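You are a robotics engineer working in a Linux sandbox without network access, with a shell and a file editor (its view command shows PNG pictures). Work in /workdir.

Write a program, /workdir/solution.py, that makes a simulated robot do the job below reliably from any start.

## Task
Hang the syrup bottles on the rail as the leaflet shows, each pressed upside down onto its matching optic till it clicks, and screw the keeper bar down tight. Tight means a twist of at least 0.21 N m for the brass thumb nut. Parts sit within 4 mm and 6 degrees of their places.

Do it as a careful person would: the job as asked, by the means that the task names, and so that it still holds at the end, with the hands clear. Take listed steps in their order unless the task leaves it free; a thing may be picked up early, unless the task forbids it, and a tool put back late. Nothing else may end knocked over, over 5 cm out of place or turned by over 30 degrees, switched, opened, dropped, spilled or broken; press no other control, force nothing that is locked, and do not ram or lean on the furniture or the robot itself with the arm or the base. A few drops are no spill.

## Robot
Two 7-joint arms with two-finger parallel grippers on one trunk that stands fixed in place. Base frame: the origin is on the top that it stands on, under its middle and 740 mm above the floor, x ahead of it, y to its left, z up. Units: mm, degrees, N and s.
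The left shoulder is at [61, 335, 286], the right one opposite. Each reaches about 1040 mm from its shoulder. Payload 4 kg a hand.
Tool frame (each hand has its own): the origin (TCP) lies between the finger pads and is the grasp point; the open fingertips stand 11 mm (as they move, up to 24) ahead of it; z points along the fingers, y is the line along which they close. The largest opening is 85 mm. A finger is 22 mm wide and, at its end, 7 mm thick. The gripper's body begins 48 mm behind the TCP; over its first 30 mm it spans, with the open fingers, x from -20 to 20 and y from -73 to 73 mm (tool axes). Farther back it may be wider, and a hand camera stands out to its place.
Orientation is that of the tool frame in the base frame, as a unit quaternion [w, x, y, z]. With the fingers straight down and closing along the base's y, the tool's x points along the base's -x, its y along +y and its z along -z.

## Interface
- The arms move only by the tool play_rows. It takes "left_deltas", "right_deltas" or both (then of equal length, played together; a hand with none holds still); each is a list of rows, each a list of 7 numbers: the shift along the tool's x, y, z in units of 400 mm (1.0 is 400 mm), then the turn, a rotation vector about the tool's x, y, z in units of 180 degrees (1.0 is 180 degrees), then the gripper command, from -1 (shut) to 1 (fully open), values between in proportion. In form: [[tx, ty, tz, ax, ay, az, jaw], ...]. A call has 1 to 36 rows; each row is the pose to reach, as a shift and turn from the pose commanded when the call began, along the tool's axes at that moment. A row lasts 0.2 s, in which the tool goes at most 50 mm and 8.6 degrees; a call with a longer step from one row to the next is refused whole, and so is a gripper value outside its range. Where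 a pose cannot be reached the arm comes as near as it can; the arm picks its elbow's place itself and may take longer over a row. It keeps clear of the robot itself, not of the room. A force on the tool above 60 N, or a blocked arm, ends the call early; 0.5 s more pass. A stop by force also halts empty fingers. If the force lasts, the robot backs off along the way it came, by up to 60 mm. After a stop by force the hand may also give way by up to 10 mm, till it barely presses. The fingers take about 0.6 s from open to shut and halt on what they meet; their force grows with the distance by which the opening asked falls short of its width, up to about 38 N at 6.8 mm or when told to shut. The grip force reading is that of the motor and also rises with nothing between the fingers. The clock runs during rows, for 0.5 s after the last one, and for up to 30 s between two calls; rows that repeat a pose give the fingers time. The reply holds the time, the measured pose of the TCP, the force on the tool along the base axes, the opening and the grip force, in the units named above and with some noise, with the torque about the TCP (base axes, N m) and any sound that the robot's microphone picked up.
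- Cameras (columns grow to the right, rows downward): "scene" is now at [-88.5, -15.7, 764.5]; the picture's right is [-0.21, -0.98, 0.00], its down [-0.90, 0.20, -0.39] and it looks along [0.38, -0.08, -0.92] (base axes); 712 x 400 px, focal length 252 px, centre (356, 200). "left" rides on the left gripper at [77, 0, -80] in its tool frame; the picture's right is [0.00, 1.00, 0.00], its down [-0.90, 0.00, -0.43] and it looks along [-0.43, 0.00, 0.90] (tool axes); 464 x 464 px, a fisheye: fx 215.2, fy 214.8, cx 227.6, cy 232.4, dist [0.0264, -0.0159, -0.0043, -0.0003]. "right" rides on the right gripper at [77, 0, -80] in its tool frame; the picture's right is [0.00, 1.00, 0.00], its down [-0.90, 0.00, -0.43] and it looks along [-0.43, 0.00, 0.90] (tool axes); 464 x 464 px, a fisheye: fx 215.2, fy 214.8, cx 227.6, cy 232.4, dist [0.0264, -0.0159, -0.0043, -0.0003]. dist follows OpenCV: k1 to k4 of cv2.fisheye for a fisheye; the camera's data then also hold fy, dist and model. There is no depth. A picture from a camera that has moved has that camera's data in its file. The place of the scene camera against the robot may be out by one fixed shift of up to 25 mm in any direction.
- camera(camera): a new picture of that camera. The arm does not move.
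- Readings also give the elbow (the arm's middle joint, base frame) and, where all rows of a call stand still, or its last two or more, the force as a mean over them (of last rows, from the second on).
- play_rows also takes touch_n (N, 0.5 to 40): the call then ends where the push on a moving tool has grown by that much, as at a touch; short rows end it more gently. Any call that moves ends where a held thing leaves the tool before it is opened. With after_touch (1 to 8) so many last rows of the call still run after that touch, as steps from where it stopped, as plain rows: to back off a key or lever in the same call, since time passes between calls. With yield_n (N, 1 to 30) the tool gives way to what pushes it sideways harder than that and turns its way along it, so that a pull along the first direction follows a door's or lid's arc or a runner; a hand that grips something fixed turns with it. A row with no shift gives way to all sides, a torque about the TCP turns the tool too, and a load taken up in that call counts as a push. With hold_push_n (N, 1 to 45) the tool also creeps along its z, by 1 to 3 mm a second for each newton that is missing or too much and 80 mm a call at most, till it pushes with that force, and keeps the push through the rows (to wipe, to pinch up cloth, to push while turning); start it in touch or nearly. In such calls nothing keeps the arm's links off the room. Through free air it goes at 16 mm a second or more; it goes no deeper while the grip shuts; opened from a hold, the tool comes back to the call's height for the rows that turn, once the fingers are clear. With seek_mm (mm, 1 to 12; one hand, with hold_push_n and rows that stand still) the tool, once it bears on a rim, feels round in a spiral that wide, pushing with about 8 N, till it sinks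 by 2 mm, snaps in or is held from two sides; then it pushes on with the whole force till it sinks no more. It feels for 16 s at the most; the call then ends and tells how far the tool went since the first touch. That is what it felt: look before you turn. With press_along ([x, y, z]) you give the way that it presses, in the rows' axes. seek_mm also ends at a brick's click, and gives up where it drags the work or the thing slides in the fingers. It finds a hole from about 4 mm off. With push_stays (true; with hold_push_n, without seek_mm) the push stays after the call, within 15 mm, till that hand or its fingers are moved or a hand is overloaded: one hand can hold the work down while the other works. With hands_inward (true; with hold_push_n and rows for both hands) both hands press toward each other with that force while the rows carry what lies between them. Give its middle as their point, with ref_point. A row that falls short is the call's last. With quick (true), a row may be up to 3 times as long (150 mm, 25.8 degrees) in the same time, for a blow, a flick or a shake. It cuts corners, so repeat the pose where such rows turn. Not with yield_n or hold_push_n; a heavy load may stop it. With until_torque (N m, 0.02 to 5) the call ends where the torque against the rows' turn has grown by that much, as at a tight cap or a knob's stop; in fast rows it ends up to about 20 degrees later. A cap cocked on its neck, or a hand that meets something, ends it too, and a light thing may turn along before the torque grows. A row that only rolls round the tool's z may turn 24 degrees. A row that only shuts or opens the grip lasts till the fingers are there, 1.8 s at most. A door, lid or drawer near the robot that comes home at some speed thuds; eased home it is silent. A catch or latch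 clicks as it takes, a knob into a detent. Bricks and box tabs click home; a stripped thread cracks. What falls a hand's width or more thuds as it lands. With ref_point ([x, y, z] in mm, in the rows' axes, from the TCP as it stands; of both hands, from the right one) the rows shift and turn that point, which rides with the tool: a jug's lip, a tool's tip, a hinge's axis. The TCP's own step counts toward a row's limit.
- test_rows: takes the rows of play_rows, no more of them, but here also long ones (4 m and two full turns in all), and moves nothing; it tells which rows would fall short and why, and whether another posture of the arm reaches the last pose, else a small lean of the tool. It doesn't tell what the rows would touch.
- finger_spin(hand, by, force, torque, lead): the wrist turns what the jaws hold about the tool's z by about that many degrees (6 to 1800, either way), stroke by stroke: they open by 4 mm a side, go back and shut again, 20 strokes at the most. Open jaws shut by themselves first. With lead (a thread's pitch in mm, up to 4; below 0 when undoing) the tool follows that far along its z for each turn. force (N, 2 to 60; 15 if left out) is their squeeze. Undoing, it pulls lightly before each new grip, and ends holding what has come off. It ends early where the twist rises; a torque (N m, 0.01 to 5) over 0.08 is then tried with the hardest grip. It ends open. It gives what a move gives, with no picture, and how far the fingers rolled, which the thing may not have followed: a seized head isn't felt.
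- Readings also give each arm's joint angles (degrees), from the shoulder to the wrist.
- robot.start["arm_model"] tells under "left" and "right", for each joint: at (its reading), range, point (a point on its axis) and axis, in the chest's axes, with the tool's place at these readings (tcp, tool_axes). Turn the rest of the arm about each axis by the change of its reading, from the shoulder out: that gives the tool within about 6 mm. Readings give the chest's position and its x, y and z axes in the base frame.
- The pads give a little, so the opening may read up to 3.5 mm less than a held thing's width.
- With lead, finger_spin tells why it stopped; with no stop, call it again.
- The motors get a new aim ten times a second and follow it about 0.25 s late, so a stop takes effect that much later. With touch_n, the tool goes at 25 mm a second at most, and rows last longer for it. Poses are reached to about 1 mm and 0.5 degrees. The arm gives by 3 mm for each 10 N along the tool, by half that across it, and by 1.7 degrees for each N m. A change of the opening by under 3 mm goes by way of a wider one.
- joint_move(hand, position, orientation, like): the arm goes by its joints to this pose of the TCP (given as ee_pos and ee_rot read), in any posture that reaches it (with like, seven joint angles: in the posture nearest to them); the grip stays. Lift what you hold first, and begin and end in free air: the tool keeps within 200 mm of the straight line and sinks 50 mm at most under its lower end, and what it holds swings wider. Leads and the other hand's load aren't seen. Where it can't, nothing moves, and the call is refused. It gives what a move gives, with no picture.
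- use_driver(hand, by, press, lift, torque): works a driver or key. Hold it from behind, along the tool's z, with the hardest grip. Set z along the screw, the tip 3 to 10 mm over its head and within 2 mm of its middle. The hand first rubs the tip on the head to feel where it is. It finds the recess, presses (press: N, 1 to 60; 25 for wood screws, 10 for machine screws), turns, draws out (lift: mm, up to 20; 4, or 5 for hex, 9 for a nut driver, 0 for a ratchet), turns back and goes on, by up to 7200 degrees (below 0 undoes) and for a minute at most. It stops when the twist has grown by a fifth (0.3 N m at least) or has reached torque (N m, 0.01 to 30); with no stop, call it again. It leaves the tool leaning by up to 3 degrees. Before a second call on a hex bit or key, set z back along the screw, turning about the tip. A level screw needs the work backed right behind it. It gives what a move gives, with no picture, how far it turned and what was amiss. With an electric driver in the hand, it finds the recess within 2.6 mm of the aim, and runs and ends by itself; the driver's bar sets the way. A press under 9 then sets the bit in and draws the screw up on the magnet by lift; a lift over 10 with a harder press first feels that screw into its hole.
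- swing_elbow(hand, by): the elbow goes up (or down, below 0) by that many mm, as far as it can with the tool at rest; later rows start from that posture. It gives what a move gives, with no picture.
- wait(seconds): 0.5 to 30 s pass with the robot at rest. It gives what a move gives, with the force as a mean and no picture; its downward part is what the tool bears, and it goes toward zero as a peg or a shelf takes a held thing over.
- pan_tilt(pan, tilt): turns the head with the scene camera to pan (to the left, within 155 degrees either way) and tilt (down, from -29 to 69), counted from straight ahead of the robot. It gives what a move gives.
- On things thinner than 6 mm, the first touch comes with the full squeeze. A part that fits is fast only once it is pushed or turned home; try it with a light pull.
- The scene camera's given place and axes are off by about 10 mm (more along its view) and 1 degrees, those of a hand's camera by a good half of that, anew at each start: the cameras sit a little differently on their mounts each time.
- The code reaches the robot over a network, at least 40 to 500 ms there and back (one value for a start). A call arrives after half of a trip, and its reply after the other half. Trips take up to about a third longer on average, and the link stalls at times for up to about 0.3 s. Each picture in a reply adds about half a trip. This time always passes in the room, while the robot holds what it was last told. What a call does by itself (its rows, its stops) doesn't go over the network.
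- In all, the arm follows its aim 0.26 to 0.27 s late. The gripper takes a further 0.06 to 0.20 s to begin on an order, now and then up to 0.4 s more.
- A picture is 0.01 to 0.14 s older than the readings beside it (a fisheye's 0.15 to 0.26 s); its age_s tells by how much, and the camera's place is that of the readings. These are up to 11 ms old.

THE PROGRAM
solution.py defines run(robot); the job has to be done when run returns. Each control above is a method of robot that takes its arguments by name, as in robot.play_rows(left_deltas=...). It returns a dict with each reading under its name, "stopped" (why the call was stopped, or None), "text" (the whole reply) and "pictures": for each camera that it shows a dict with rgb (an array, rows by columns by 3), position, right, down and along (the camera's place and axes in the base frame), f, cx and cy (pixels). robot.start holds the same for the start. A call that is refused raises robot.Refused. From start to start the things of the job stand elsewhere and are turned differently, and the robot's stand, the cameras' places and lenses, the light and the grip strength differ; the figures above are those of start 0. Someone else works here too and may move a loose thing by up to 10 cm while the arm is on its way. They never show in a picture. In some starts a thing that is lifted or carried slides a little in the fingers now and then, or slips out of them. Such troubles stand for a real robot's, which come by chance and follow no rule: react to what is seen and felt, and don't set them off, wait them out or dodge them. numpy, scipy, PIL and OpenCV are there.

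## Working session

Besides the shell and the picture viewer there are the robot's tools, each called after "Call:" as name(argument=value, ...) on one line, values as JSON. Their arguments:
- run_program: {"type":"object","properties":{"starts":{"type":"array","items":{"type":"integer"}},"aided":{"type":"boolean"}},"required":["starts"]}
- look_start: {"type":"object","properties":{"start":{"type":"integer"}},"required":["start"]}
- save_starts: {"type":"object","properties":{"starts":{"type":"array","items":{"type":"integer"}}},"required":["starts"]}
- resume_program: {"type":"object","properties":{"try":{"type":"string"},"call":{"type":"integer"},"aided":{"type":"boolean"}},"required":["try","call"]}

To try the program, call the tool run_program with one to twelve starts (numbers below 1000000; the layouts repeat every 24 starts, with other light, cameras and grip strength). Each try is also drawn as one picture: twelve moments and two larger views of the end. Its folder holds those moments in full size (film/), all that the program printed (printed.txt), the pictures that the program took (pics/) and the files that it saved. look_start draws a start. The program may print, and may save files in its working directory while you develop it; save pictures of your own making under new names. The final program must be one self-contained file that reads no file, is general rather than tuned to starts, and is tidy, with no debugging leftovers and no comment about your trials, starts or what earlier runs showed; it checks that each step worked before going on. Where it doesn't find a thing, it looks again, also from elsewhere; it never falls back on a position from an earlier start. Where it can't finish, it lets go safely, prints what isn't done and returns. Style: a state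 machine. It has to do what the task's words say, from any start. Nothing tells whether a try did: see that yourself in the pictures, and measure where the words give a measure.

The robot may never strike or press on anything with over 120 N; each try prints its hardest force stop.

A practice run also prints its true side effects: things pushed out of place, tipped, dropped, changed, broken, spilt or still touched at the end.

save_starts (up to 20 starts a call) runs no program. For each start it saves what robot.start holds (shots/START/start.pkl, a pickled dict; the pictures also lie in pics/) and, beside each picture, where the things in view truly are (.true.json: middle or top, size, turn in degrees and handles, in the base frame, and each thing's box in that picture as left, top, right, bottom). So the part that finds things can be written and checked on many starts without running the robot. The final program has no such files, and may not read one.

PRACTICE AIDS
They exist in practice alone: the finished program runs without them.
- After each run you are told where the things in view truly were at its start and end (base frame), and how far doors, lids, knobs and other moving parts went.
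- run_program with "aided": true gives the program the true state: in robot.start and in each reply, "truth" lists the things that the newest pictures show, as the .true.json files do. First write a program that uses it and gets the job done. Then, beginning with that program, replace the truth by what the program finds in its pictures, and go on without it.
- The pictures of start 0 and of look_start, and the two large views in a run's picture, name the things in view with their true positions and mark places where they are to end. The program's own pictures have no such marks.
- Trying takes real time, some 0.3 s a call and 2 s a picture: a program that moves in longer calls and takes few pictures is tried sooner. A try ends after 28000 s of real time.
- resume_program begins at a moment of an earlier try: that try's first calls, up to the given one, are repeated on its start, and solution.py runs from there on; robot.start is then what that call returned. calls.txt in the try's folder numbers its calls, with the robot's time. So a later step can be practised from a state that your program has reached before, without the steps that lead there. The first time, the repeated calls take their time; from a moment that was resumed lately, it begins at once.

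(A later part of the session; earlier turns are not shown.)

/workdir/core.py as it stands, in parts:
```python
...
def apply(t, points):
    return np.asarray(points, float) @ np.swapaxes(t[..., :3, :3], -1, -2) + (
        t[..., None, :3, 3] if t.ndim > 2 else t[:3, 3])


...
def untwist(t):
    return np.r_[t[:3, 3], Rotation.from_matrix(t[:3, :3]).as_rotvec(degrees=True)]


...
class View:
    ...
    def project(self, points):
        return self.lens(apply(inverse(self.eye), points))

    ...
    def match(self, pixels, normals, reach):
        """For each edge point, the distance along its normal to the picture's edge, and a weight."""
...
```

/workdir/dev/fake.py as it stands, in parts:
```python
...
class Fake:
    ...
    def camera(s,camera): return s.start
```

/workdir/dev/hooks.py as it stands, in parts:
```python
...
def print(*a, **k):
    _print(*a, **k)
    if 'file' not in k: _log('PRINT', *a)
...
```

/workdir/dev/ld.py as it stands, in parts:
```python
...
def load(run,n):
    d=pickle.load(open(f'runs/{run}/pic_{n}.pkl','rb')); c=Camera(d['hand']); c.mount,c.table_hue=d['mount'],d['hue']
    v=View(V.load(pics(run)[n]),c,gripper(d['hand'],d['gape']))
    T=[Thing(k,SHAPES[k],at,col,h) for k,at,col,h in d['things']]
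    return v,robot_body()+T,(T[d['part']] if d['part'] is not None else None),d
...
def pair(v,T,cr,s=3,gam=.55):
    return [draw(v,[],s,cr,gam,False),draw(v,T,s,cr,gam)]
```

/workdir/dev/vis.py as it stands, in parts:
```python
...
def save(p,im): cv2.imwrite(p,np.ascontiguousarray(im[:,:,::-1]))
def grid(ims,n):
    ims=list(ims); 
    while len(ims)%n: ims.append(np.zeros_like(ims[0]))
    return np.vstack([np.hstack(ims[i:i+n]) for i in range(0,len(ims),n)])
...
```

```bash
cd /workdir; cat dev/tr.py dev/r7.py dev/r8.py dev/dv.py dev/s2.py; cat runs/021_start71/printed.txt | head -30
```

```text
import pickle,sys,glob,re,numpy as np
run=glob.glob('runs/'+sys.argv[1])[0]; key=sys.argv[2]; a,b=map(int,sys.argv[3:5])
last=None
for n in sorted(int(re.findall(r'pic_(\d+)',f)[0]) for f in glob.glob(run+'/pic_*.pkl')):
    if a<=n<=b:
        T=pickle.load(open(f'{run}/pic_{n}.pkl','rb'))['truth'] or []
        s=' '.join(f"{[int(x) for x in t['centre']]}/{t['yaw']:.0f}/{t['tilt']}" for t in T if key in t['name'])
        if s!=last: print(n,s)
        last=s
from dev.ld import *
import sys
ims=[]; w=int(sys.argv[1])
for a in sys.argv[2:]:
    r,n=a.split(':'); v,T,p,d=load(glob.glob(f'runs/{r}')[0][5:],int(n))
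    if p is not None and not p.hand and p.kind!='bar': p.at=follow_part(p,v,without(T,p))[0].at
    ims+=pair(v,T,crop(v,p,w) if w<232 else (0,0,464,464),max(1,232//w),.6)
V.save('v/a.png',V.grid(ims,4))
from dev.ld import *
import sys
ims=[]
for a in sys.argv[1:]:
    r,n=a.split(':'); run=glob.glob(f'runs/{r}')[0][5:]; v,T,p,d=load(run,int(n))
    last=[k for k in sorted(pics(run)) if k>45 and pickle.load(open(f'runs/{run}/pic_{k}.pkl','rb'))['hand']==d['hand']][0]
    v.camera.mount=pickle.load(open(f'runs/{run}/pic_{last}.pkl','rb'))['mount']
    print(a,d['hand'],d['gape'],untwist(v.camera.mount))
    c=v.project(apply(v.tool,[0,d['gape']/2,0])).astype(int)
    ims+=[draw(v,[],5,(c[0]-35,c[1]-40,c[0]+35,c[1]+40),.5)]
V.save('v/a.png',V.grid(ims,5))
from core import *
import dev.vis as V, glob, json, time, pickle
np.set_printoptions(suppress=True,precision=2,linewidth=170)
def cams(): return {h:Camera(h) for h in HANDS}
def lv(p,C,w=85.3):
    h='left' if 'left' in p else 'right'
    return View(V.load(p),C[h],gripper(h,w))
def draw(v,things,s=2,crop=None,gam=.8,pads=True):
    im=(255*(v.rgb/255)**gam).astype(np.uint8); x0,y0,x1,y1=crop or (0,0,464,464)
    im=np.ascontiguousarray(V.up(im[y0:y1,x0:x1],s))
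    for t in list(things)+v.screens[:pads]:
        if t.hand not in (None,v.hand) or not len(t.shape.points): continue
        _,px,_=v.edges(t,v.blockers(t,things),2000)
        for p in (px-[x0,y0]+.5)*s-.5:
            cv2.circle(im,(int(round(p[0]*16)),int(round(p[1]*16))),int(4+4*min(s,2)),(0,255,255) if t.kind!='gripper' else (255,0,255),-1,cv2.LINE_AA,4)
    return im
# reference mounts from whole runs: stand free, standing parts at their true places, no pads
from dev.ld import *
import sys
def true_things(d):
    out=[]
    for t in d['truth'] or []:
        k=t['name'].split()[-1]; x,y,z=t['centre']; yaw=t['yaw']-90; col=t['name'].split()[0]
        if k=='leaflet' or abs(t['foot_top_z'][0])>0.6 or t['tilt'] not in (0,180) or k=='bar': continue
        if k=='optic': at=upright(x,y,0,yaw)@upright(8.2,0)
        elif k=='bottle': at=upright(x,y,0,yaw+180)
        else: at=upright(x,y,0,yaw)
        if k!='bottle' and t['tilt']: continue
        out.append(Thing(k,SHAPES[k],at,col))
    return out
def terms(v,T,TT,stand,reach):
    H=np.zeros((12,12)); g=np.zeros(12); O=[t for t in T if t.kind!='stand']+[stand]
    for t in [stand]+TT:
        if t is not stand and v.scale(t.middle)<.6: continue
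        oth=O if t is stand else [o for o in O if o.hand or norm(o.middle-t.middle)>15]
        miss,w,jt,jc=edge_terms(v,t,oth,reach)
        if not len(miss): continue
        w=w*min(1,(40 if t is stand else 12)/(w.sum()+1e-9)); J=np.hstack([jc,jt*(t is stand)]); H+=J.T@(J*w[:,None]); g+=J.T@(w*miss)
    return H,g
def reference(run,last=10**9):
    N=[n for n in sorted(pics(run)) if n<last]; d=pickle.load(open(f'runs/{run}/pic_{N[7]}.pkl','rb'))
    stand=[Thing(k,SHAPES[k],at) for k,at,c,h in d['things'] if k=='stand'][0]; s0=stand.at.copy(); C=cams()
    for n in N[6:]:
        d=pickle.load(open(f'runs/{run}/pic_{n}.pkl','rb')); C[d['hand']].mount=d['mount']; C[d['hand']].table_hue=d['hue']
    M0={h:C[h].mount.copy() for h in C}
    for reach in (3,2.5,2,1.5):
        H=np.diag(np.r_[[5,5,5,1,1,1]*2,5,5,.05,.02,.02,2.]**-2); G=np.zeros(18)
        for n in N:
            v,T,p,d=load(run,n); v.camera=C[v.hand]; h,g=terms(v,T,true_things(d),stand,reach); i=np.r_[np.arange(6)+6*HANDS.index(v.hand),12:18]
            H[np.ix_(i,i)]+=h; G[i]+=g
        x=np.linalg.solve(H,G).reshape(3,6)
        for h,s in zip(HANDS,x): C[h].mount=C[h].mount@twist(s)
        stand.at=stand.pivot@twist(x[2])@inverse(stand.pivot)@stand.at
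    sd=np.sqrt(np.diag(np.linalg.inv(H))).reshape(3,6)
    for i,h in enumerate(HANDS):
        dm=untwist(inverse(M0[h])@C[h].mount); print(run,h,'shift(tool)',MOUNT[:3,:3]@dm[:3],'rot',MOUNT[:3,:3]@dm[3:],'sd',sd[i],'last',x[i][:3])
    print('stand',s0[:2,3],'%.2f'%yaw_of(s0),'->',stand.at[:2,3],'%.2f'%yaw_of(stand.at),flush=True)
    pickle.dump(({h:(C[h].mount,C[h].table_hue) for h in C},stand.at),open(f'dev/scenes/ref_{run}.pkl','wb'))
if __name__=='__main__':
    for a in sys.argv[1:]:
        r,n=a.split(':'); reference(r,int(n))
Trouble: the bracket did not go home.
Trouble: the bracket did not go home.
Trouble: the green optic did not go home.
Trouble: the green optic did not go home.
Trouble: the green optic did not go home.
Trouble: the fingers no longer hold the green bottle.
The green bottle has left the fingers.
Trouble: no hand can look there.
Trouble: no hand can look there.
Trouble: no hand can look there.
Trouble: no hand can look there.
Trouble: no hand can look there.
Trouble: no hand can look there.
Trouble: no hand can look there.
Trouble: no hand can look there.
Trouble: no hand can look there.
Trouble: no hand can look there.
Trouble: no hand can look there.
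Trouble: no hand can look there.
Trouble: no hand can look there.
Trouble: no hand can look there.
Trouble: no hand can look there.
```

```bash
cd /workdir; ./lg '021_start71' 60 345 230 | grep -v '^ label\|^ sight' | head -130
```

```text
 #64 pic right ([380.0, -519.0, 21.0], 120.0, 0, [0.0, 42.0])
 follow_part bracket 0.66 change [-3.8 -3.3 0. -0. -0. 6.2]
 #66 {touch_n: 5} pos [398.8 -507.4 36.8] F [-0.6 -0.9 0.4] w 51.5 
carry #68 t=174
 #73 pic right ([160.0, -327.0, 124.0], 88.0, 0, [103.0, 145.0])
 #76 pic right ([162.0, -328.0, 109.0], 89.0, 1, [88.0, 130.0])
 #84 {touch_n: 4} pos [186.2 -327.8 117.3] F [1.8 -2.5 1.7] w 34.6 | 2 : TOUCH |
 #85 {push: 15, seek_mm: 4} pos [184.5 -328. 101.8] F [-1. -0.5 1.2] w 33.8 | 8 : SANK | went [-1.3, -0.3, -15.7]
 #86 {touch_n: 25} pos [184.4 -328.5 138.5] F [-0.1 -0.6 -1.7] w 33.8 
 proud 56.8 off [0.2 -1.1] tool [-43.1 1.1 -37.]
PRINT Trouble: the bracket did not go home.
recover #86 t=220
carry #86 t=220
 #89 pic right ([160.0, -328.0, 123.0], 89.0, 1, [102.0, 145.0])
 #92 pic right ([162.0, -327.0, 110.0], 89.0, 1, [88.0, 131.0])
 #100 {touch_n: 4} pos [185.8 -327.9 117.5] F [0.9 -4.1 0.8] w 33.8 | 3 : TOUCH |
 #101 {push: 15, seek_mm: 4} pos [180.2 -326.9 85.2] F [0.4 0.4 2.1] w 33.8 | 8 : SANK | went [-5.6, 0.4, -32.0]
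 #102 {touch_n: 25} pos [179.2 -327.2 138.2] F [-0.1 -0.1 0.4] w 33.8 
 proud 56.3 off [-5.4 0.1] tool [-46.4 -0.1 -32.5]
PRINT Trouble: the bracket did not go home.
recover #102 t=255
carry #102 t=255
 #105 pic right ([160.0, -327.0, 124.0], 89.0, 1, [102.0, 145.0])
 #108 pic right ([162.0, -328.0, 109.0], 88.0, 1, [88.0, 131.0])
 #116 {touch_n: 4} pos [184. -327.6 117.5] F [-1.7 -1.8 0.4] w 33.8 | 2 : TOUCH |
 #117 {push: 15, seek_mm: 4} pos [180.1 -328.4 83.7] F [-1.2 0.4 2.8] w 33.8 | 8 : SANK | went [-4.1, -1.2, -33.5]
 proud 2.0 off [-4.2 -1.1] tool [-4.3 1.1 1.9]
 #121 pic right ([157.0, -328.0, 67.0], 90.0, 1, [46.0, 88.0])
 seated 0.57
approach #121 t=290 bracket left middle bracket [23.6 29.7] z [-0. -1.7 -9.8]
 #131 pic left ([278.0, -18.0, 21.0], 153.0, 0, [0.0, 42.0])
 follow_part bracket 0.76 change [1.3 0.2 0. -0. 0. -0.]
 #133 {touch_n: 5} pos [277.4 -16.8 38.8] F [0.1 -0.3 -0.6] w 54.7 
carry #135 t=324
 #141 pic left ([158.0, -239.0, 124.0], 90.0, 0, [103.0, 145.0])
 #144 pic left ([157.0, -239.0, 111.0], 90.0, 0, [90.0, 132.0])
 #152 {touch_n: 4} pos [157.2 -238.2 85.1] F [-1.5 -1.7 1.3] w 37.1 | 13 : TOUCH |
 #153 {push: 15} pos [157.1 -238.5 84.9] F [-2. 1.6 15.4] w 37.1 
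 proud -0.0 off [0.2 -0.7] tool [-0.7 0.2 0.1]
 #157 pic left ([157.0, -239.0, 67.0], 90.0, 1, [46.0, 88.0])
 seated 0.85
approach #157 t=366 bracket right None [26.6 30.] z [-3.4 0. -9.4]
 #168 pic right ([217.0, -499.0, 21.0], 170.0, 0, [0.0, 42.0])
 follow_part bracket 0.78 change [-3. 0. 0. 0. 0. -0.8]
 #170 {touch_n: 5} pos [220.2 -499.6 38.7] F [0.6 -0.5 -0.5] w 54.5 
carry #172 t=407
 #177 pic right ([320.0, -200.0, 67.0], -180.0, 1, [45.0, 88.0])
 #179 {touch_n: 3} pos [326. -200.4 38.6] F [-0.7 0.5 -1.] w 36.8 | 9 : TOUCH |
 #183 pic right ([323.0, -200.0, 21.0], -180.0, 0, [0.0, 42.0])
 follow_part bracket 0.82 change [0.3 0. 0. -0. 0. -0.3]
approach #183 t=426 bracket left left bracket [28.4 30.] z [-0. -0. -10.]
 #190 pic left ([323.0, -200.0, 21.0], -180.0, 0, [0.0, 42.0])
 follow_part bracket 0.76 change [3.2 0.7 0. -0. 0. 0.1]
 #192 {touch_n: 5} pos [320.1 -200.9 39.4] F [-0.2 0.8 0.1] w 54.7 
carry #194 t=459
 #198 pic left ([158.0, -154.0, 124.0], 90.0, 0, [103.0, 145.0])
 #201 pic left ([157.0, -153.0, 110.0], 90.0, 0, [89.0, 131.0])
 #209 {touch_n: 4} pos [157.2 -150. 85.6] F [-0.3 0.2 0.3] w 36.9 | 13 : TOUCH |
 #210 {push: 15} pos [157.3 -150.2 85.4] F [-0.8 5.2 15.5] w 36.9 
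 proud 0.3 off [0.1 0.7] tool [-0.7 -0.1 -0.3]
 #214 pic left ([157.0, -153.0, 67.0], 90.0, 1, [46.0, 88.0])
 seated 0.86
approach #214 t=494 red optic right red optic [18.4 18.4] z [-7.1 0. -7.1]
 #223 pic right ([278.0, -630.0, 52.0], -34.0, 0, [0.0, 103.0])
 follow_part red optic 0.76 change [-0.8 -0.4 0. -0. 0. 0.4]
 #225 {touch_n: 5} pos [271.1 -641.2 63.4] F [-0.4 0.1 0.] w 59.2 
carry #227 t=539
 #232 pic right ([191.0, -327.0, 116.0], 90.0, 0, [64.0, 168.0])
 #235 pic right ([191.0, -329.0, 104.0], 90.0, 0, [53.0, 156.0])
 #243 {touch_n: 4} pos [206.1 -328.3 85.] F [1.7 0. -0.9] w 42.1 | 10 : TOUCH |
 #244 {push: 10} pos [206.4 -328.3 84.1] F [1.9 0.6 9.] w 42.1 
 proud 0.1 off [0.8 -0.] tool [-0.5 -0. -0.7]
 #248 pic right ([192.0, -328.0, 72.0], 90.0, 3, [19.0, 125.0])
 seated 0.79
approach #248 t=575 green optic right green optic [18.6 20.7] z [-4.8 1.3 -8.7]
 #254 pic right ([369.0, -654.0, 52.0], 68.0, 0, [0.0, 103.0])
 follow_part green optic 0.75 change [-2.3 1. 0. -0. -0. 1.3]
 #256 {touch_n: 5} pos [377.9 -657.9 60.9] F [0.5 -0.3 0.1] w 59.6 
carry #258 t=610
 #262 pic right ([193.0, -151.0, 115.0], 87.0, 2, [63.0, 168.0])
 #265 pic right ([193.0, -151.0, 102.0], 87.0, 2, [49.0, 154.0])
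 #273 {touch_n: 4} pos [204.3 -150.4 109.5] F [1. 0. 1.2] w 41.0 | 2 : TOUCH |
 #274 {push: 10, seek_mm: 4} pos [203.8 -152.5 95.9] F [0.5 -0.1 1.] w 41.0 | 8 : SANK | went [-0.6, -2.3, -13.3]
 #275 {touch_n: 25} pos [204.4 -153. 128.3] F [1.1 -1.2 -1.1] w 41.0 
 proud 44.6 off [1.5 -2.5] tool [-20.4 2. -39.7]
PRINT Trouble: the green optic did not go home.
recover #275 t=647
carry #275 t=647
 #278 pic right ([194.0, -151.0, 117.0], 87.0, 6, [62.0, 171.0])
 #281 pic right ([199.0, -151.0, 110.0], 87.0, 6, [56.0, 165.0])
 #289 {touch_n: 4} pos [206.2 -153.1 113.4] F [-3.3 -0.2 0.] w 41.0 | 2 : TOUCH |
 #290 {push: 10, seek_mm: 4} pos [206.6 -152.9 103.8] F [-1.3 -0.4 1.7] w 41.0 | 8 : SANK | went [-0.6, 0.1, -8.6]
 #291 {touch_n: 25} pos [207.1 -153.7 133.3] F [0.3 0. -0.2] w 41.0 
 proud 45.0 off [0.2 -0.6] tool [-22.4 0.6 -39.1]
PRINT Trouble: the green optic did not go home.
recover #291 t=674
carry #291 t=674
 #294 pic right ([194.0, -152.0, 116.0], 87.0, 8, [61.0, 172.0])
 #297 pic right ([197.0, -151.0, 109.0], 87.0, 8, [53.0, 165.0])
 #305 {touch_n: 4} pos [206.5 -152.4 108.] F [-0.2 -0.6 0.] w 41.0 | 4 : TOUCH |
 #306 {push: 10, seek_mm: 4} pos [203. -152.4 97.7] F [0. -0.7 1.9] w 41.0 | 8 : SANK | went [-3.5, 0.0, -9.7]
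 #307 {touch_n: 25} pos [203.8 -151.5 135.1] F [-0.9 0.4 -1.6] w 41.0 
 proud 46.1 off [-2.7 0.1] tool [-25.3 0.6 -38.6]
PRINT Trouble: the green optic did not go home.
recover #307 t=707
carry #307 t=707
 #310 pic right ([313.0, -200.0, 95.0], 87.0, 8, [39.0, 151.0])
 #312 {touch_n: 3} pos [325.9 -200.4 67.9] F [0.6 -0.3 2.] w 41.0 | 9 : TOUCH |
 #316 pic right ([315.0, -199.0, 52.0], 88.0, 0, [0.0, 103.0])
 follow_part green optic 0.75 change [-0.7 -0.1 0. 0. -0. -0.9]
approach #316 t=728 green optic right green optic [20.7 20.7] z [-4.8 1.3 -8.7]
 #321 pic right ([315.0, -199.0, 52.0], 88.0, 0, [0.0, 103.0])
 follow_part green optic 0.82 change [3.3 0.2 0. 0. -0. -2.3]
 #323 {touch_n: 5} pos [327.3 -200.3 61.6] F [0.6 -0.6 0.8] w 59.2 
carry #325 t=761
 #328 pic right ([190.0, -151.0, 118.0], 91.0, 0, [67.0, 170.0])
 #331 pic right ([191.0, -152.0, 104.0], 90.0, 0, [52.0, 155.0])
 #339 {touch_n: 4} pos [206.4 -151.9 81.4] F [0.6 -0.5 -0.6] w 41.6 
 #340 {push: 10} pos [206.5 -151.9 69.8] F [-0.9 -1.2 9.9] w 41.6 
 proud -13.1 off [-0.5 1.1] tool [-5.9 0.9 11.7]
 #344 pic right ([194.0, -151.0, 60.0], 90.0, 0, [8.0, 111.0])
 seated 0.61
approach #344 t=791 yellow optic left yellow optic [14.7 29.9] z [-7.1 0. -7.1]
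```

```bash
cd /workdir; ./lg '021_start71' 495 545 260 | head -40; ./lg '021_start70' 450 480 260; sed -n '455,472p' runs/021_start70/calls.txt | cut -c1-260
```

```text
 #496 {touch_n: 4} pos [210.2 -236.8 184.2] F [1. -0.1 -1.2] w 49.2 | 9 : TOUCH |
 #497 {push: 15} pos [211.2 -236.3 181.9] F [4. 1.6 12.] w 49.2  heard: snap
 proud 0.0 off [2.6 1.6] tool [-0.5 0.5 -3.]
 #501 pic left ([207.0, -240.0, 175.0], 94.0, 4, [98.0, 251.0])
 seated 0.61
read_label #501 t=1192
 #510 pic right ([187.0, 73.0, 75.0], -77.0, 180, [0.0, 150.0])
 follow_part green bottle 0.66 change [-1.8 -3.4 0. 0. -0. 0.]
 label green bottle -79.2 0.96
 #514 pic right ([187.0, 73.0, 75.0], -77.0, 180, [0.0, 150.0])
 follow_part green bottle 0.68 change [-2.8 4.3 0. -0. -0. -0.]
 label green bottle -76.6 1.16
approach #514 t=1230 green bottle left green bottle [-0.6 3.5] z [-9.2 -3.4 1.9]
 #521 pic left ([187.0, 73.0, 75.0], -77.0, 180, [0.0, 150.0])
 follow_part green bottle 0.56 change [6.4 -1.5 -0. -0. 0. -0.]
 label green bottle -90.7 0.00
 find_part green bottle 0.46 [176.1 76.8 76.]
 #523 {touch_n: 5} pos [192.8 71.8 67.2] F [0.3 -0.2 -0.2] w 73.3 
carry #525 t=1260
 refused joint_move joint_move was refused: it found no way there; nothing moved
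 #532 pic left ([214.0, -141.0, 305.0], 97.0, 25, [223.0, 387.0])
PRINT Trouble: the fingers no longer hold the green bottle.
recover #532 t=1278
PRINT The green bottle has left the fingers.
 #533 {} pos [210.3 -150.7 228.6] F [-0.6 0.2 0.2] w 72.8  heard: thud
 #534 {touch_n: 8} pos [266.2 -129.4 216.9] F [-0.6 -0.5 0.5] w 72.8 
search #534 t=1283
 #540 pic left
 label green bottle -90.0 0.00
 find_part green bottle 0.39 [352. -133.4 76.]
 #545 pic left
 label green bottle -88.4 0.00
 find_part green bottle 0.36 [210.1 -126.6 76.]
carry #451 t=1085
 #454 joint_move {} pos [248. -37.9 214.9] F [-1.3 -0.8 -0.1] w 0.1 | stopped : the held thing left the tool | heard: thud, thud
PRINT Trouble: the left arm was stopped: stopped : the held thing left the tool.
recover #454 t=1098
PRINT The yellow bottle has left the fingers.
 #456 {touch_n: 8} pos [306.8 -22.9 216.1] F [-0.8 -0.1 0.6] w 72.8 
search #456 t=1103
 #461 pic left
 label yellow bottle -88.8 0.00
 find_part yellow bottle 0.37 [213.2 -42.1 76.]
 #466 pic left
 label yellow bottle -34.0 0.13
 find_part yellow bottle 0.28 [332.9 -29.8 76.]
 #469 pic left
 label yellow bottle -170.0 0.10
 find_part yellow bottle 0.28 [335.2 -88.8 76.]
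 #472 pic left
 label yellow bottle -76.4 0.03
 find_part yellow bottle 0.29 [338.9 -90.4 76.]
 #476 pic left
 label yellow bottle -76.4 0.03
 find_part yellow bottle 0.29 [338.9 -90.4 76.]
455 1100.0 s play_rows
456 1103.2 s play_rows
457 1105.2 s play_rows
458 1107.7 s joint_move
459 1110.3 s joint_move
460 1111.8 s wait
461 1112.2 s camera
462 1117.6 s joint_move
463 1121.5 s joint_move
464 1126.7 s joint_move
465 1128.1 s wait
466 1128.5 s camera
467 1131.3 s joint_move
468 1132.7 s wait
469 1133.1 s camera
470 1141.2 s joint_move
471 1142.6 s wait
472 1143.0 s camera
```

```bash
cd /workdir; grep -n -A22 '^approach #514' runs/021_start71/log.txt | cut -c1-220; ls runs/021_start71 | grep -v pic_ | grep -v state_; python - <<'P'
import pickle
for n in (521,532):
    d=pickle.load(open(f'runs/021_start71/pic_{n}.pkl','rb')); print(n,d['gape'])
P
export OMP_NUM_THREADS=1; python -m dev.r7 232 021_start71:521 021_start71:532
```

```text
412:approach #514 t=1230 cpu=213 wall=34:26 green bottle left green bottle [-0.6  3.5] z [-9.2 -3.4  1.9]
413-   #521 pic left ([187.0, 73.0, 75.0], -77.0, 180, [0.0, 150.0])
414-   follow_part green bottle 0.56 change [ 6.4 -1.5 -0.  -0.   0.  -0. ]
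415-   label green bottle -90.7 0.00
416-   find_part green bottle 0.46 [176.1  76.8  76. ]
417-reach #521 t=1252 cpu=213 wall=34:52
418-   #523 play_rows {'touch_n': 5} pos [192.8  71.8  67.2] F [ 0.3 -0.2 -0.2] w 73.3 | None | 
419-grasp #523 t=1257 cpu=213 wall=34:56
420-carry #525 t=1260 cpu=213 wall=35:01
421-   refused joint_move joint_move was refused: it found no way there; nothing moved
422-align #530 t=1276 cpu=213 wall=35:26
423-   #532 pic left ([214.0, -141.0, 305.0], 97.0, 25, [223.0, 387.0])
424-PRINT Trouble: the fingers no longer hold the green bottle.
425-recover #532 t=1278 cpu=213 wall=35:30
426-PRINT The green bottle has left the fingers.
427-   #533 play_rows {} pos [ 210.3 -150.7  228.6] F [-0.6  0.2  0.2] w 72.8 | None | heard: thud
428-   #534 play_rows {'touch_n': 8} pos [ 266.2 -129.4  216.9] F [-0.6 -0.5  0.5] w 72.8 | None | 
429-search #534 t=1283 cpu=213 wall=35:36
430-   #540 pic left
431-   label green bottle -90.0 0.00
432-   find_part green bottle 0.39 [ 352.  -133.4   76. ]
433-   #545 pic left
434-   label green bottle -88.4 0.00
log.txt
pics
printed.txt
solution.py
521 73.3
532 28.2
```

View /workdir/v/a.png

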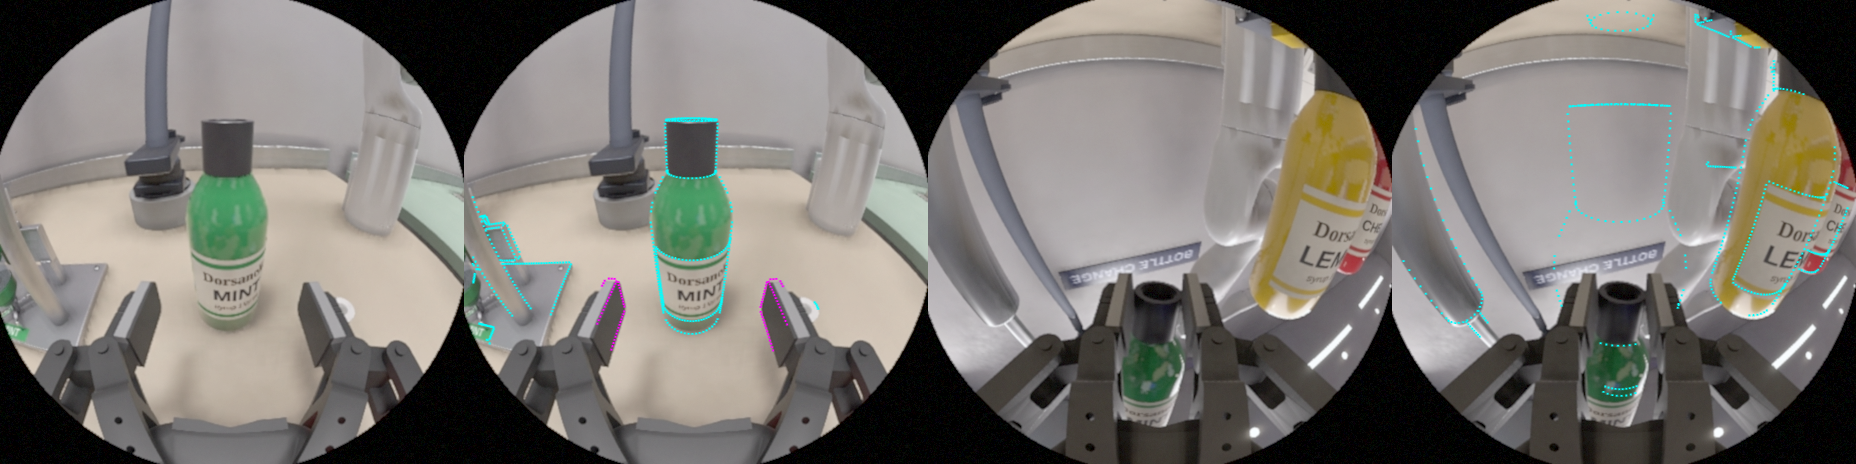

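```bash
cd /workdir; python - <<'P'
import glob,re,collections,numpy as np
M=collections.defaultdict(list)
for f in sorted(glob.glob('runs/0[12][0-9]_*/log.txt')):
    if int(f[5:8])<18: continue
    for l in open(f):
        m=re.match(r'\s+follow_held (?:\w+ )?(\w+) ([\d.]+) change \[(.*)\]',l)
        if m:
            c=np.array(m[3].split(),float); M[m[1]].append(float(m[2]))
            if np.abs(c).max()>2.2: print(f[5:16],l.strip())
for k,v in M.items(): print(k,len(v),np.round(np.percentile(v,[0,10,50,90]),2))
P
grep -n "carry\|approach.*nut\|pic" runs/021_start62/log.txt | tail -22 | cut -c1-150; head -c 1500 runs/021_start62/printed.txt; ls start0/pics runs/021_start62 | head -20
```

```text
020_start54 follow_held bar 0.59 change [ 8.1 -0.   2.9  0.   0.4  0.1]
021_start62 follow_held nut 0.71 change [-7.   0.   7.9  0.  -0.4 -0. ]
021_start71 follow_held green optic 0.67 change [ 3.3  0.   0.3  0.   0.1 -0. ]
021_start71 follow_held green optic 0.52 change [-3.  0.  9. -0.  0.  0.]
021_start71 follow_held green optic 0.58 change [ 2.  -0.  -3.1 -0.   0.3  0. ]
021_start71 follow_held red bottle 0.50 change [ 4.8 -0.  -2.5  0.  -0.1 -0. ]
sleeve 38 [0.36 0.42 0.57 0.72]
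bar 16 [0.59 0.62 0.68 0.82]
nut 17 [0.71 0.75 0.79 0.8 ]
bracket 28 [0.62 0.67 0.72 0.78]
optic 27 [0.52 0.56 0.72 0.74]
bottle 21 [0.43 0.49 0.53 0.61]
424:   #554 pic right ([426.0, -210.0, 16.0], 86.0, 0, [12.0, 20.0])
429:carry #558 t=1425 cpu=231 wall=37:23
431:   #563 pic right ([201.0, -241.0, 303.0], 91.0, 1, [299.0, 307.0])
435:   #566 pic right ([201.0, -240.0, 291.0], 90.0, 1, [286.0, 297.0])
444:   #579 pic right ([201.0, -239.0, 258.0], 90.0, 0, [254.0, 262.0])
447:approach #579 t=1461 cpu=235 wall=38:26 nut right right nut [23.3 30. ] z [ -0.  -0. -10.]
448:   #584 pic right ([430.0, 47.0, 9.0], -37.0, 0, [0.0, 18.0])
453:carry #588 t=1484 cpu=236 wall=38:54
455:   #592 pic right ([200.0, -395.0, 304.0], -142.0, 0, [295.0, 313.0])
459:   #595 pic right ([201.0, -393.0, 293.0], -142.0, 0, [284.0, 303.0])
472:   #611 pic right ([200.0, -395.0, 271.0], -162.0, 0, [262.0, 280.0])
475:approach #611 t=1692 cpu=240 wall=43:03 nut right None [22.5 30. ] z [-0.  -3.4 -9.4]
476:   #618 pic right ([87.0, 56.0, 9.0], 25.0, 0, [0.0, 18.0])
481:carry #622 t=1722 cpu=240 wall=43:37
483:   #625 pic right ([180.0, 60.0, 53.0], 25.0, 0, [44.0, 62.0])
488:   #631 pic right ([181.0, 70.0, 9.0], 24.0, 0, [0.0, 18.0])
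491:approach #631 t=1737 cpu=244 wall=44:03 nut right left nut [23.3 30. ] z [ -0.  -0. -10.]
492:   #634 pic right ([181.0, 70.0, 9.0], 24.0, 0, [0.0, 18.0])
497:carry #638 t=1755 cpu=244 wall=44:23
499:   #643 pic right ([201.0, -85.0, 305.0], 39.0, 0, [295.0, 314.0])
503:   #646 pic right ([200.0, -83.0, 293.0], 40.0, 0, [284.0, 302.0])
516:   #662 pic right ([200.0, -85.0, 271.0], 21.0, 0, [262.0, 280.0])
Trouble: the bracket did not go home.
Done: the bottles hang, and both nuts are tight.
runs/021_start62:
calls.txt
film
film.png
log.txt
pic_10.pkl
pic_106.pkl
pic_115.pkl
pic_124.pkl
pic_130.pkl
pic_14.pkl
pic_140.pkl
pic_148.pkl
pic_151.pkl
pic_161.pkl
pic_170.pkl
pic_179.pkl
pic_182.pkl
pic_195.pkl
pic_20.pkl
```

```bash
cd /workdir; export OMP_NUM_THREADS=1; sed -n '475,492p' runs/021_start62/log.txt | cut -c1-200; sed -n '/^approach.*bar/,/^approach.*nut/p' runs/020_start54/log.txt | grep -v home_in | cut -c1-170 | head -24; python -m dev.r7 46 021_start62:618 021_start62:625 021_start62:631 021_start62:592 021_start62:611 021_start62:584
```

```text
approach #611 t=1692 cpu=240 wall=43:03 nut right None [22.5 30. ] z [-0.  -3.4 -9.4]
   #618 pic right ([87.0, 56.0, 9.0], 25.0, 0, [0.0, 18.0])
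   follow_part nut 0.76 change [-0.4 -1.9 -0.   0.  -0.  -0. ]
reach #618 t=1712 cpu=240 wall=43:26
   #620 play_rows {'touch_n': 5} pos [87.7 63.5 29.2] F [ 0.2  0.5 -0.4] w 51.7 | None | 
grasp #620 t=1719 cpu=240 wall=43:31
carry #622 t=1722 cpu=240 wall=43:37
set_down #623 t=1725 cpu=240 wall=43:41
   #625 pic right ([180.0, 60.0, 53.0], 25.0, 0, [44.0, 62.0])
   follow_held nut 0.71 change [-7.   0.   7.9  0.  -0.4 -0. ]
   #627 play_rows {'touch_n': 3} pos [180.7  78.2  29.6] F [0.5 0.7 0.2] w 31.1 | stopped in row 10 (right hand): TOUCH | 
release #627 t=1732 cpu=241 wall=43:52
settle #629 t=1736 cpu=241 wall=43:57
   #631 pic right ([181.0, 70.0, 9.0], 24.0, 0, [0.0, 18.0])
   follow_part nut 0.78 change [ 0.1  9.  -0.   0.  -0.  -0. ]
choose #631 t=1737 cpu=241 wall=44:00
approach #631 t=1737 cpu=244 wall=44:03 nut right left nut [23.3 30. ] z [ -0.  -0. -10.]
   #634 pic right ([181.0, 70.0, 9.0], 24.0, 0, [0.0, 18.0])
approach #86 t=177 cpu=50 wall=43:00 bar right bar [30. 30.] z [  0.  -0. -10.]
   #92 pic right ([417.0, -247.0, 16.0], 88.0, 0, [12.0, 20.0])
   follow_part bar 0.70 change [ 0.1  0.8  0.  -0.1 -2.3  0. ]
grasp #92 t=190 cpu=51 wall=43:12
   #94 play_rows {'touch_n': 5} pos [ 417.4 -247.1   36.4] F [1.1 0.1 0.6] w 51.4 | None | 
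carry #96 t=196 cpu=51 wall=43:19
align #99 t=202 cpu=51 wall=43:26
   #101 pic right ([201.0, -240.0, 301.0], 90.0, 0, [297.0, 306.0])
   follow_held bar 0.59 change [ 8.1 -0.   2.9  0.   0.4  0.1]
   sight: move [  0.5  -9.  -39.8] [-0.9 -0.7 -0.3] seat off [ 0.7 -0.3 -0.  -0.  -0.   0. ] in hand [8.2 0.3 4.1 0.9 0.4 0.2] home [ 201.1 -249.2  281.9] bias [-0.1  0.6
insert #102 t=205 cpu=51 wall=43:32
   #104 pic right ([201.0, -249.0, 291.0], 90.0, 1, [285.0, 298.0])
   follow_held bar 0.64 change [ 0.   0.1  0.  -0.  -0.   0. ]
   sight: move [  0.8  -0.4 -29.8] [ 0.   0.2 -0.1] seat off [ 1.6 -0.6 -0.1 -0.   0.1  0. ] in hand [8.2 0.4 4.1 0.8 0.4 0.2] home [ 201.9 -249.5  281.8] bias [-0.   0.6
   #110 play_rows {'touch_n': 4} pos [ 201.3 -249.5  300.4] F [-0.3 -1.5 -1.3] w 30.3 | stopped in row 4 (right hand): TOUCH | 
   #111 play_rows {'hold_push_n': 12, 'seek_mm': 4} pos [ 203.4 -250.1  299.6] F [-0.3  1.3  6.9] w 30.3 | None | the right tool went since the first touch: [0.8, -0.5, -
PRINT Setback: the bar did not go home.
recover #111 t=230 cpu=52 wall=44:11
PRINT Giving up: no recovery.
```

View /workdir/v/a.png

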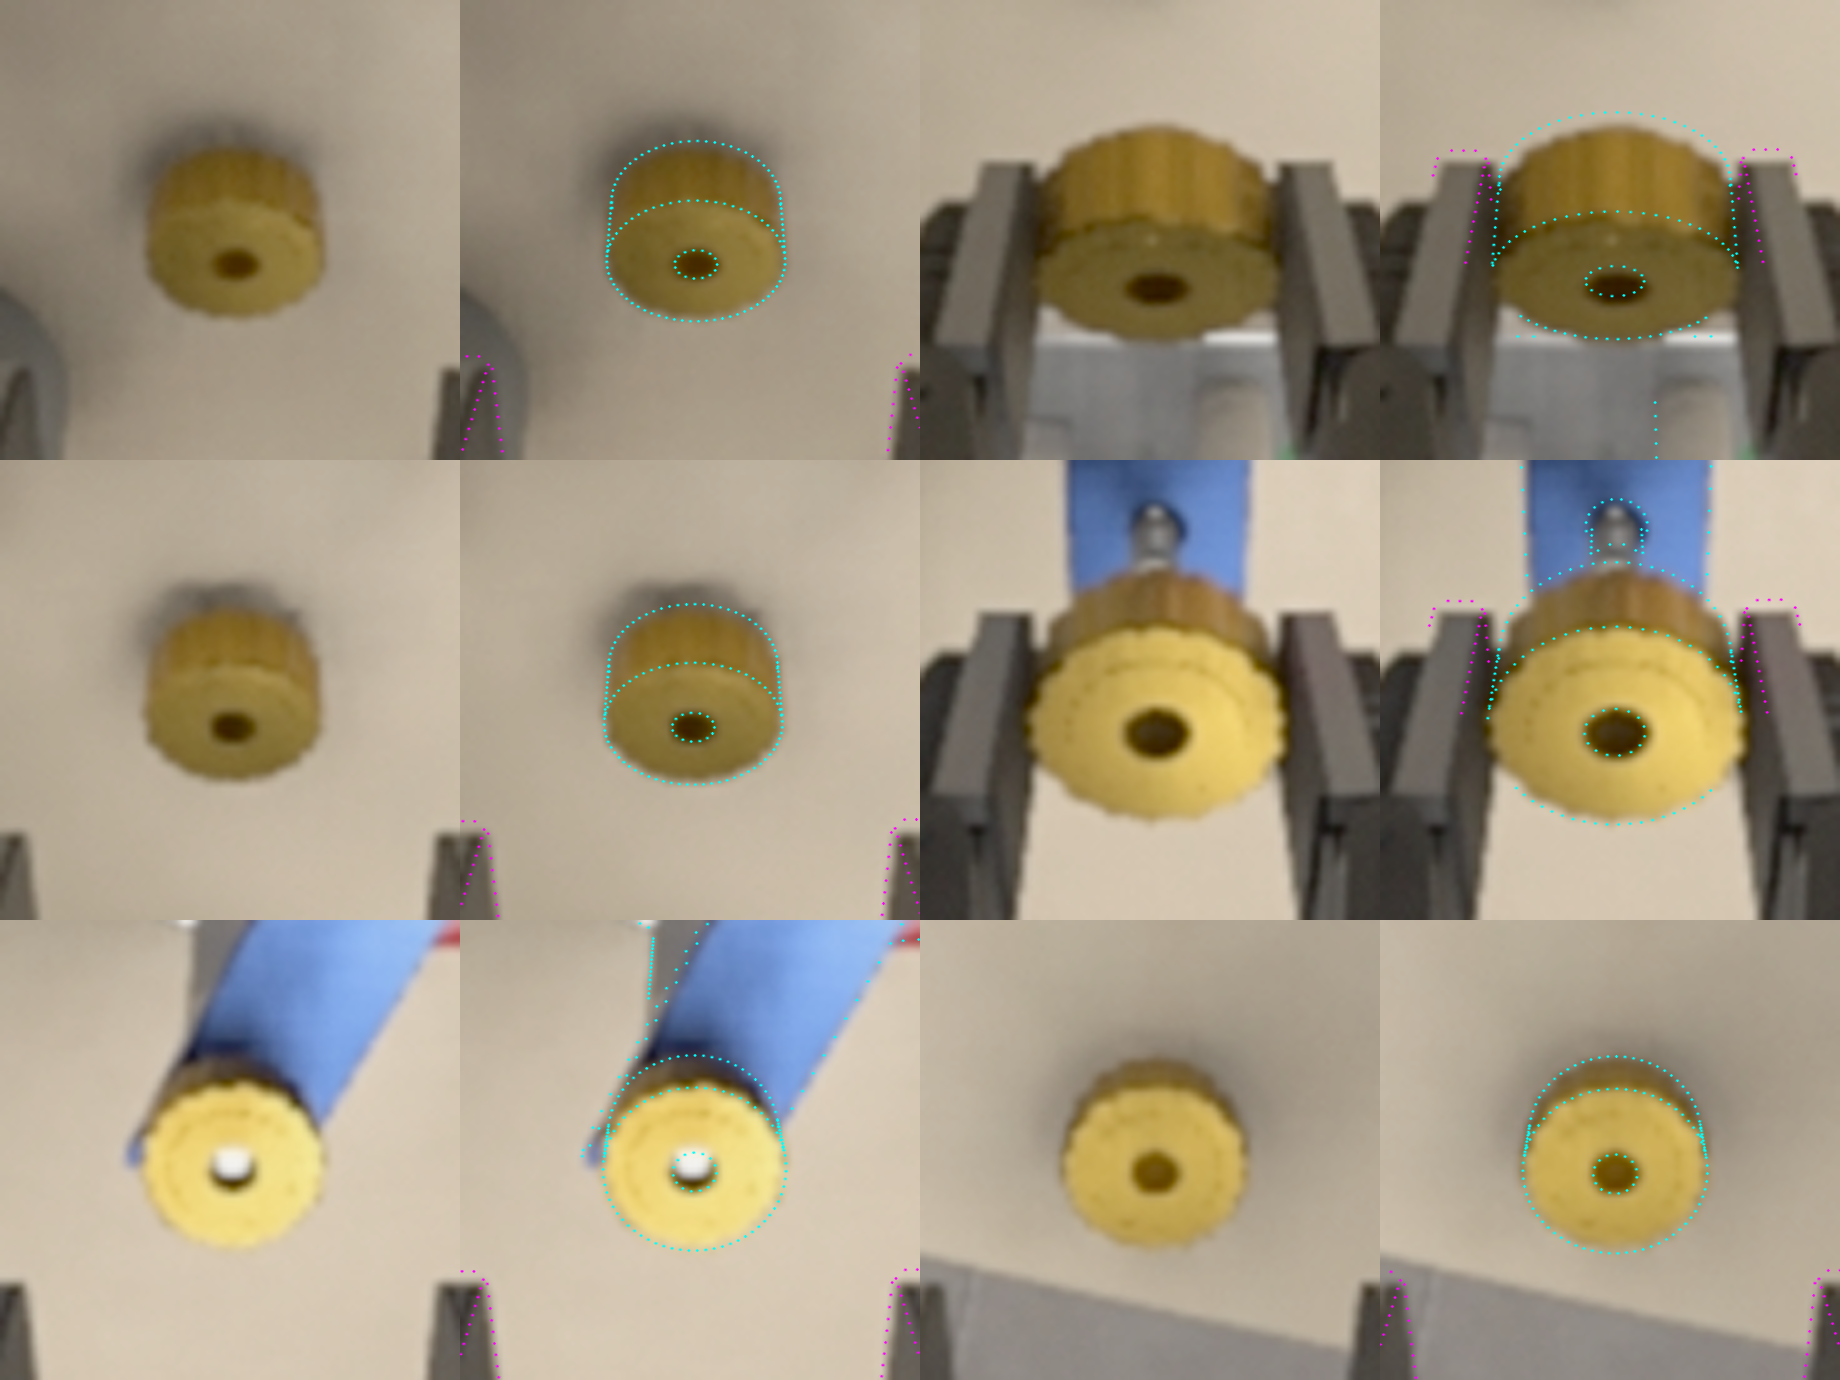

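```bash
cd /workdir; export OMP_NUM_THREADS=1; cat > dev/s3.py <<'E'
from dev.ld import *
import sys
ims=[]
for a in sys.argv[1:]:
    r,n=a.split(':'); run=glob.glob(f'runs/{r}')[0][5:]; v,T,p,d=load(run,int(n))
    C,_=pickle.load(open(f'dev/scenes/ref_{run}.pkl','rb')); v.camera.mount=C[v.hand][0]
    print(a,d['hand'],d['gape'],untwist(v.camera.mount))
    c=v.project(apply(v.tool,[0,d['gape']/2+3,0])).astype(int)
    ims+=pair(v,[],(c[0]-30,c[1]-30,c[0]+30,c[1]+45),7,.5)
V.save('v/a.png',V.grid(ims,4))
E
python -m dev.s3 021_start62:10 021_start62:584 021_start71:521 021_start70:75
```

```text
021_start62:10 right 85.2 [  0.43   0.8  -16.24   0.17  -0.65   0.17]
021_start62:584 right 52.4 [  0.43   0.8  -16.24   0.17  -0.65   0.17]
021_start71:521 left 73.3 [ 0.32 -3.48 14.17 -0.01 -0.39 -0.09]
021_start70:75 left 54.0 [  0.87  -2.97 -11.22  -0.14  -0.12  -0.75]
```

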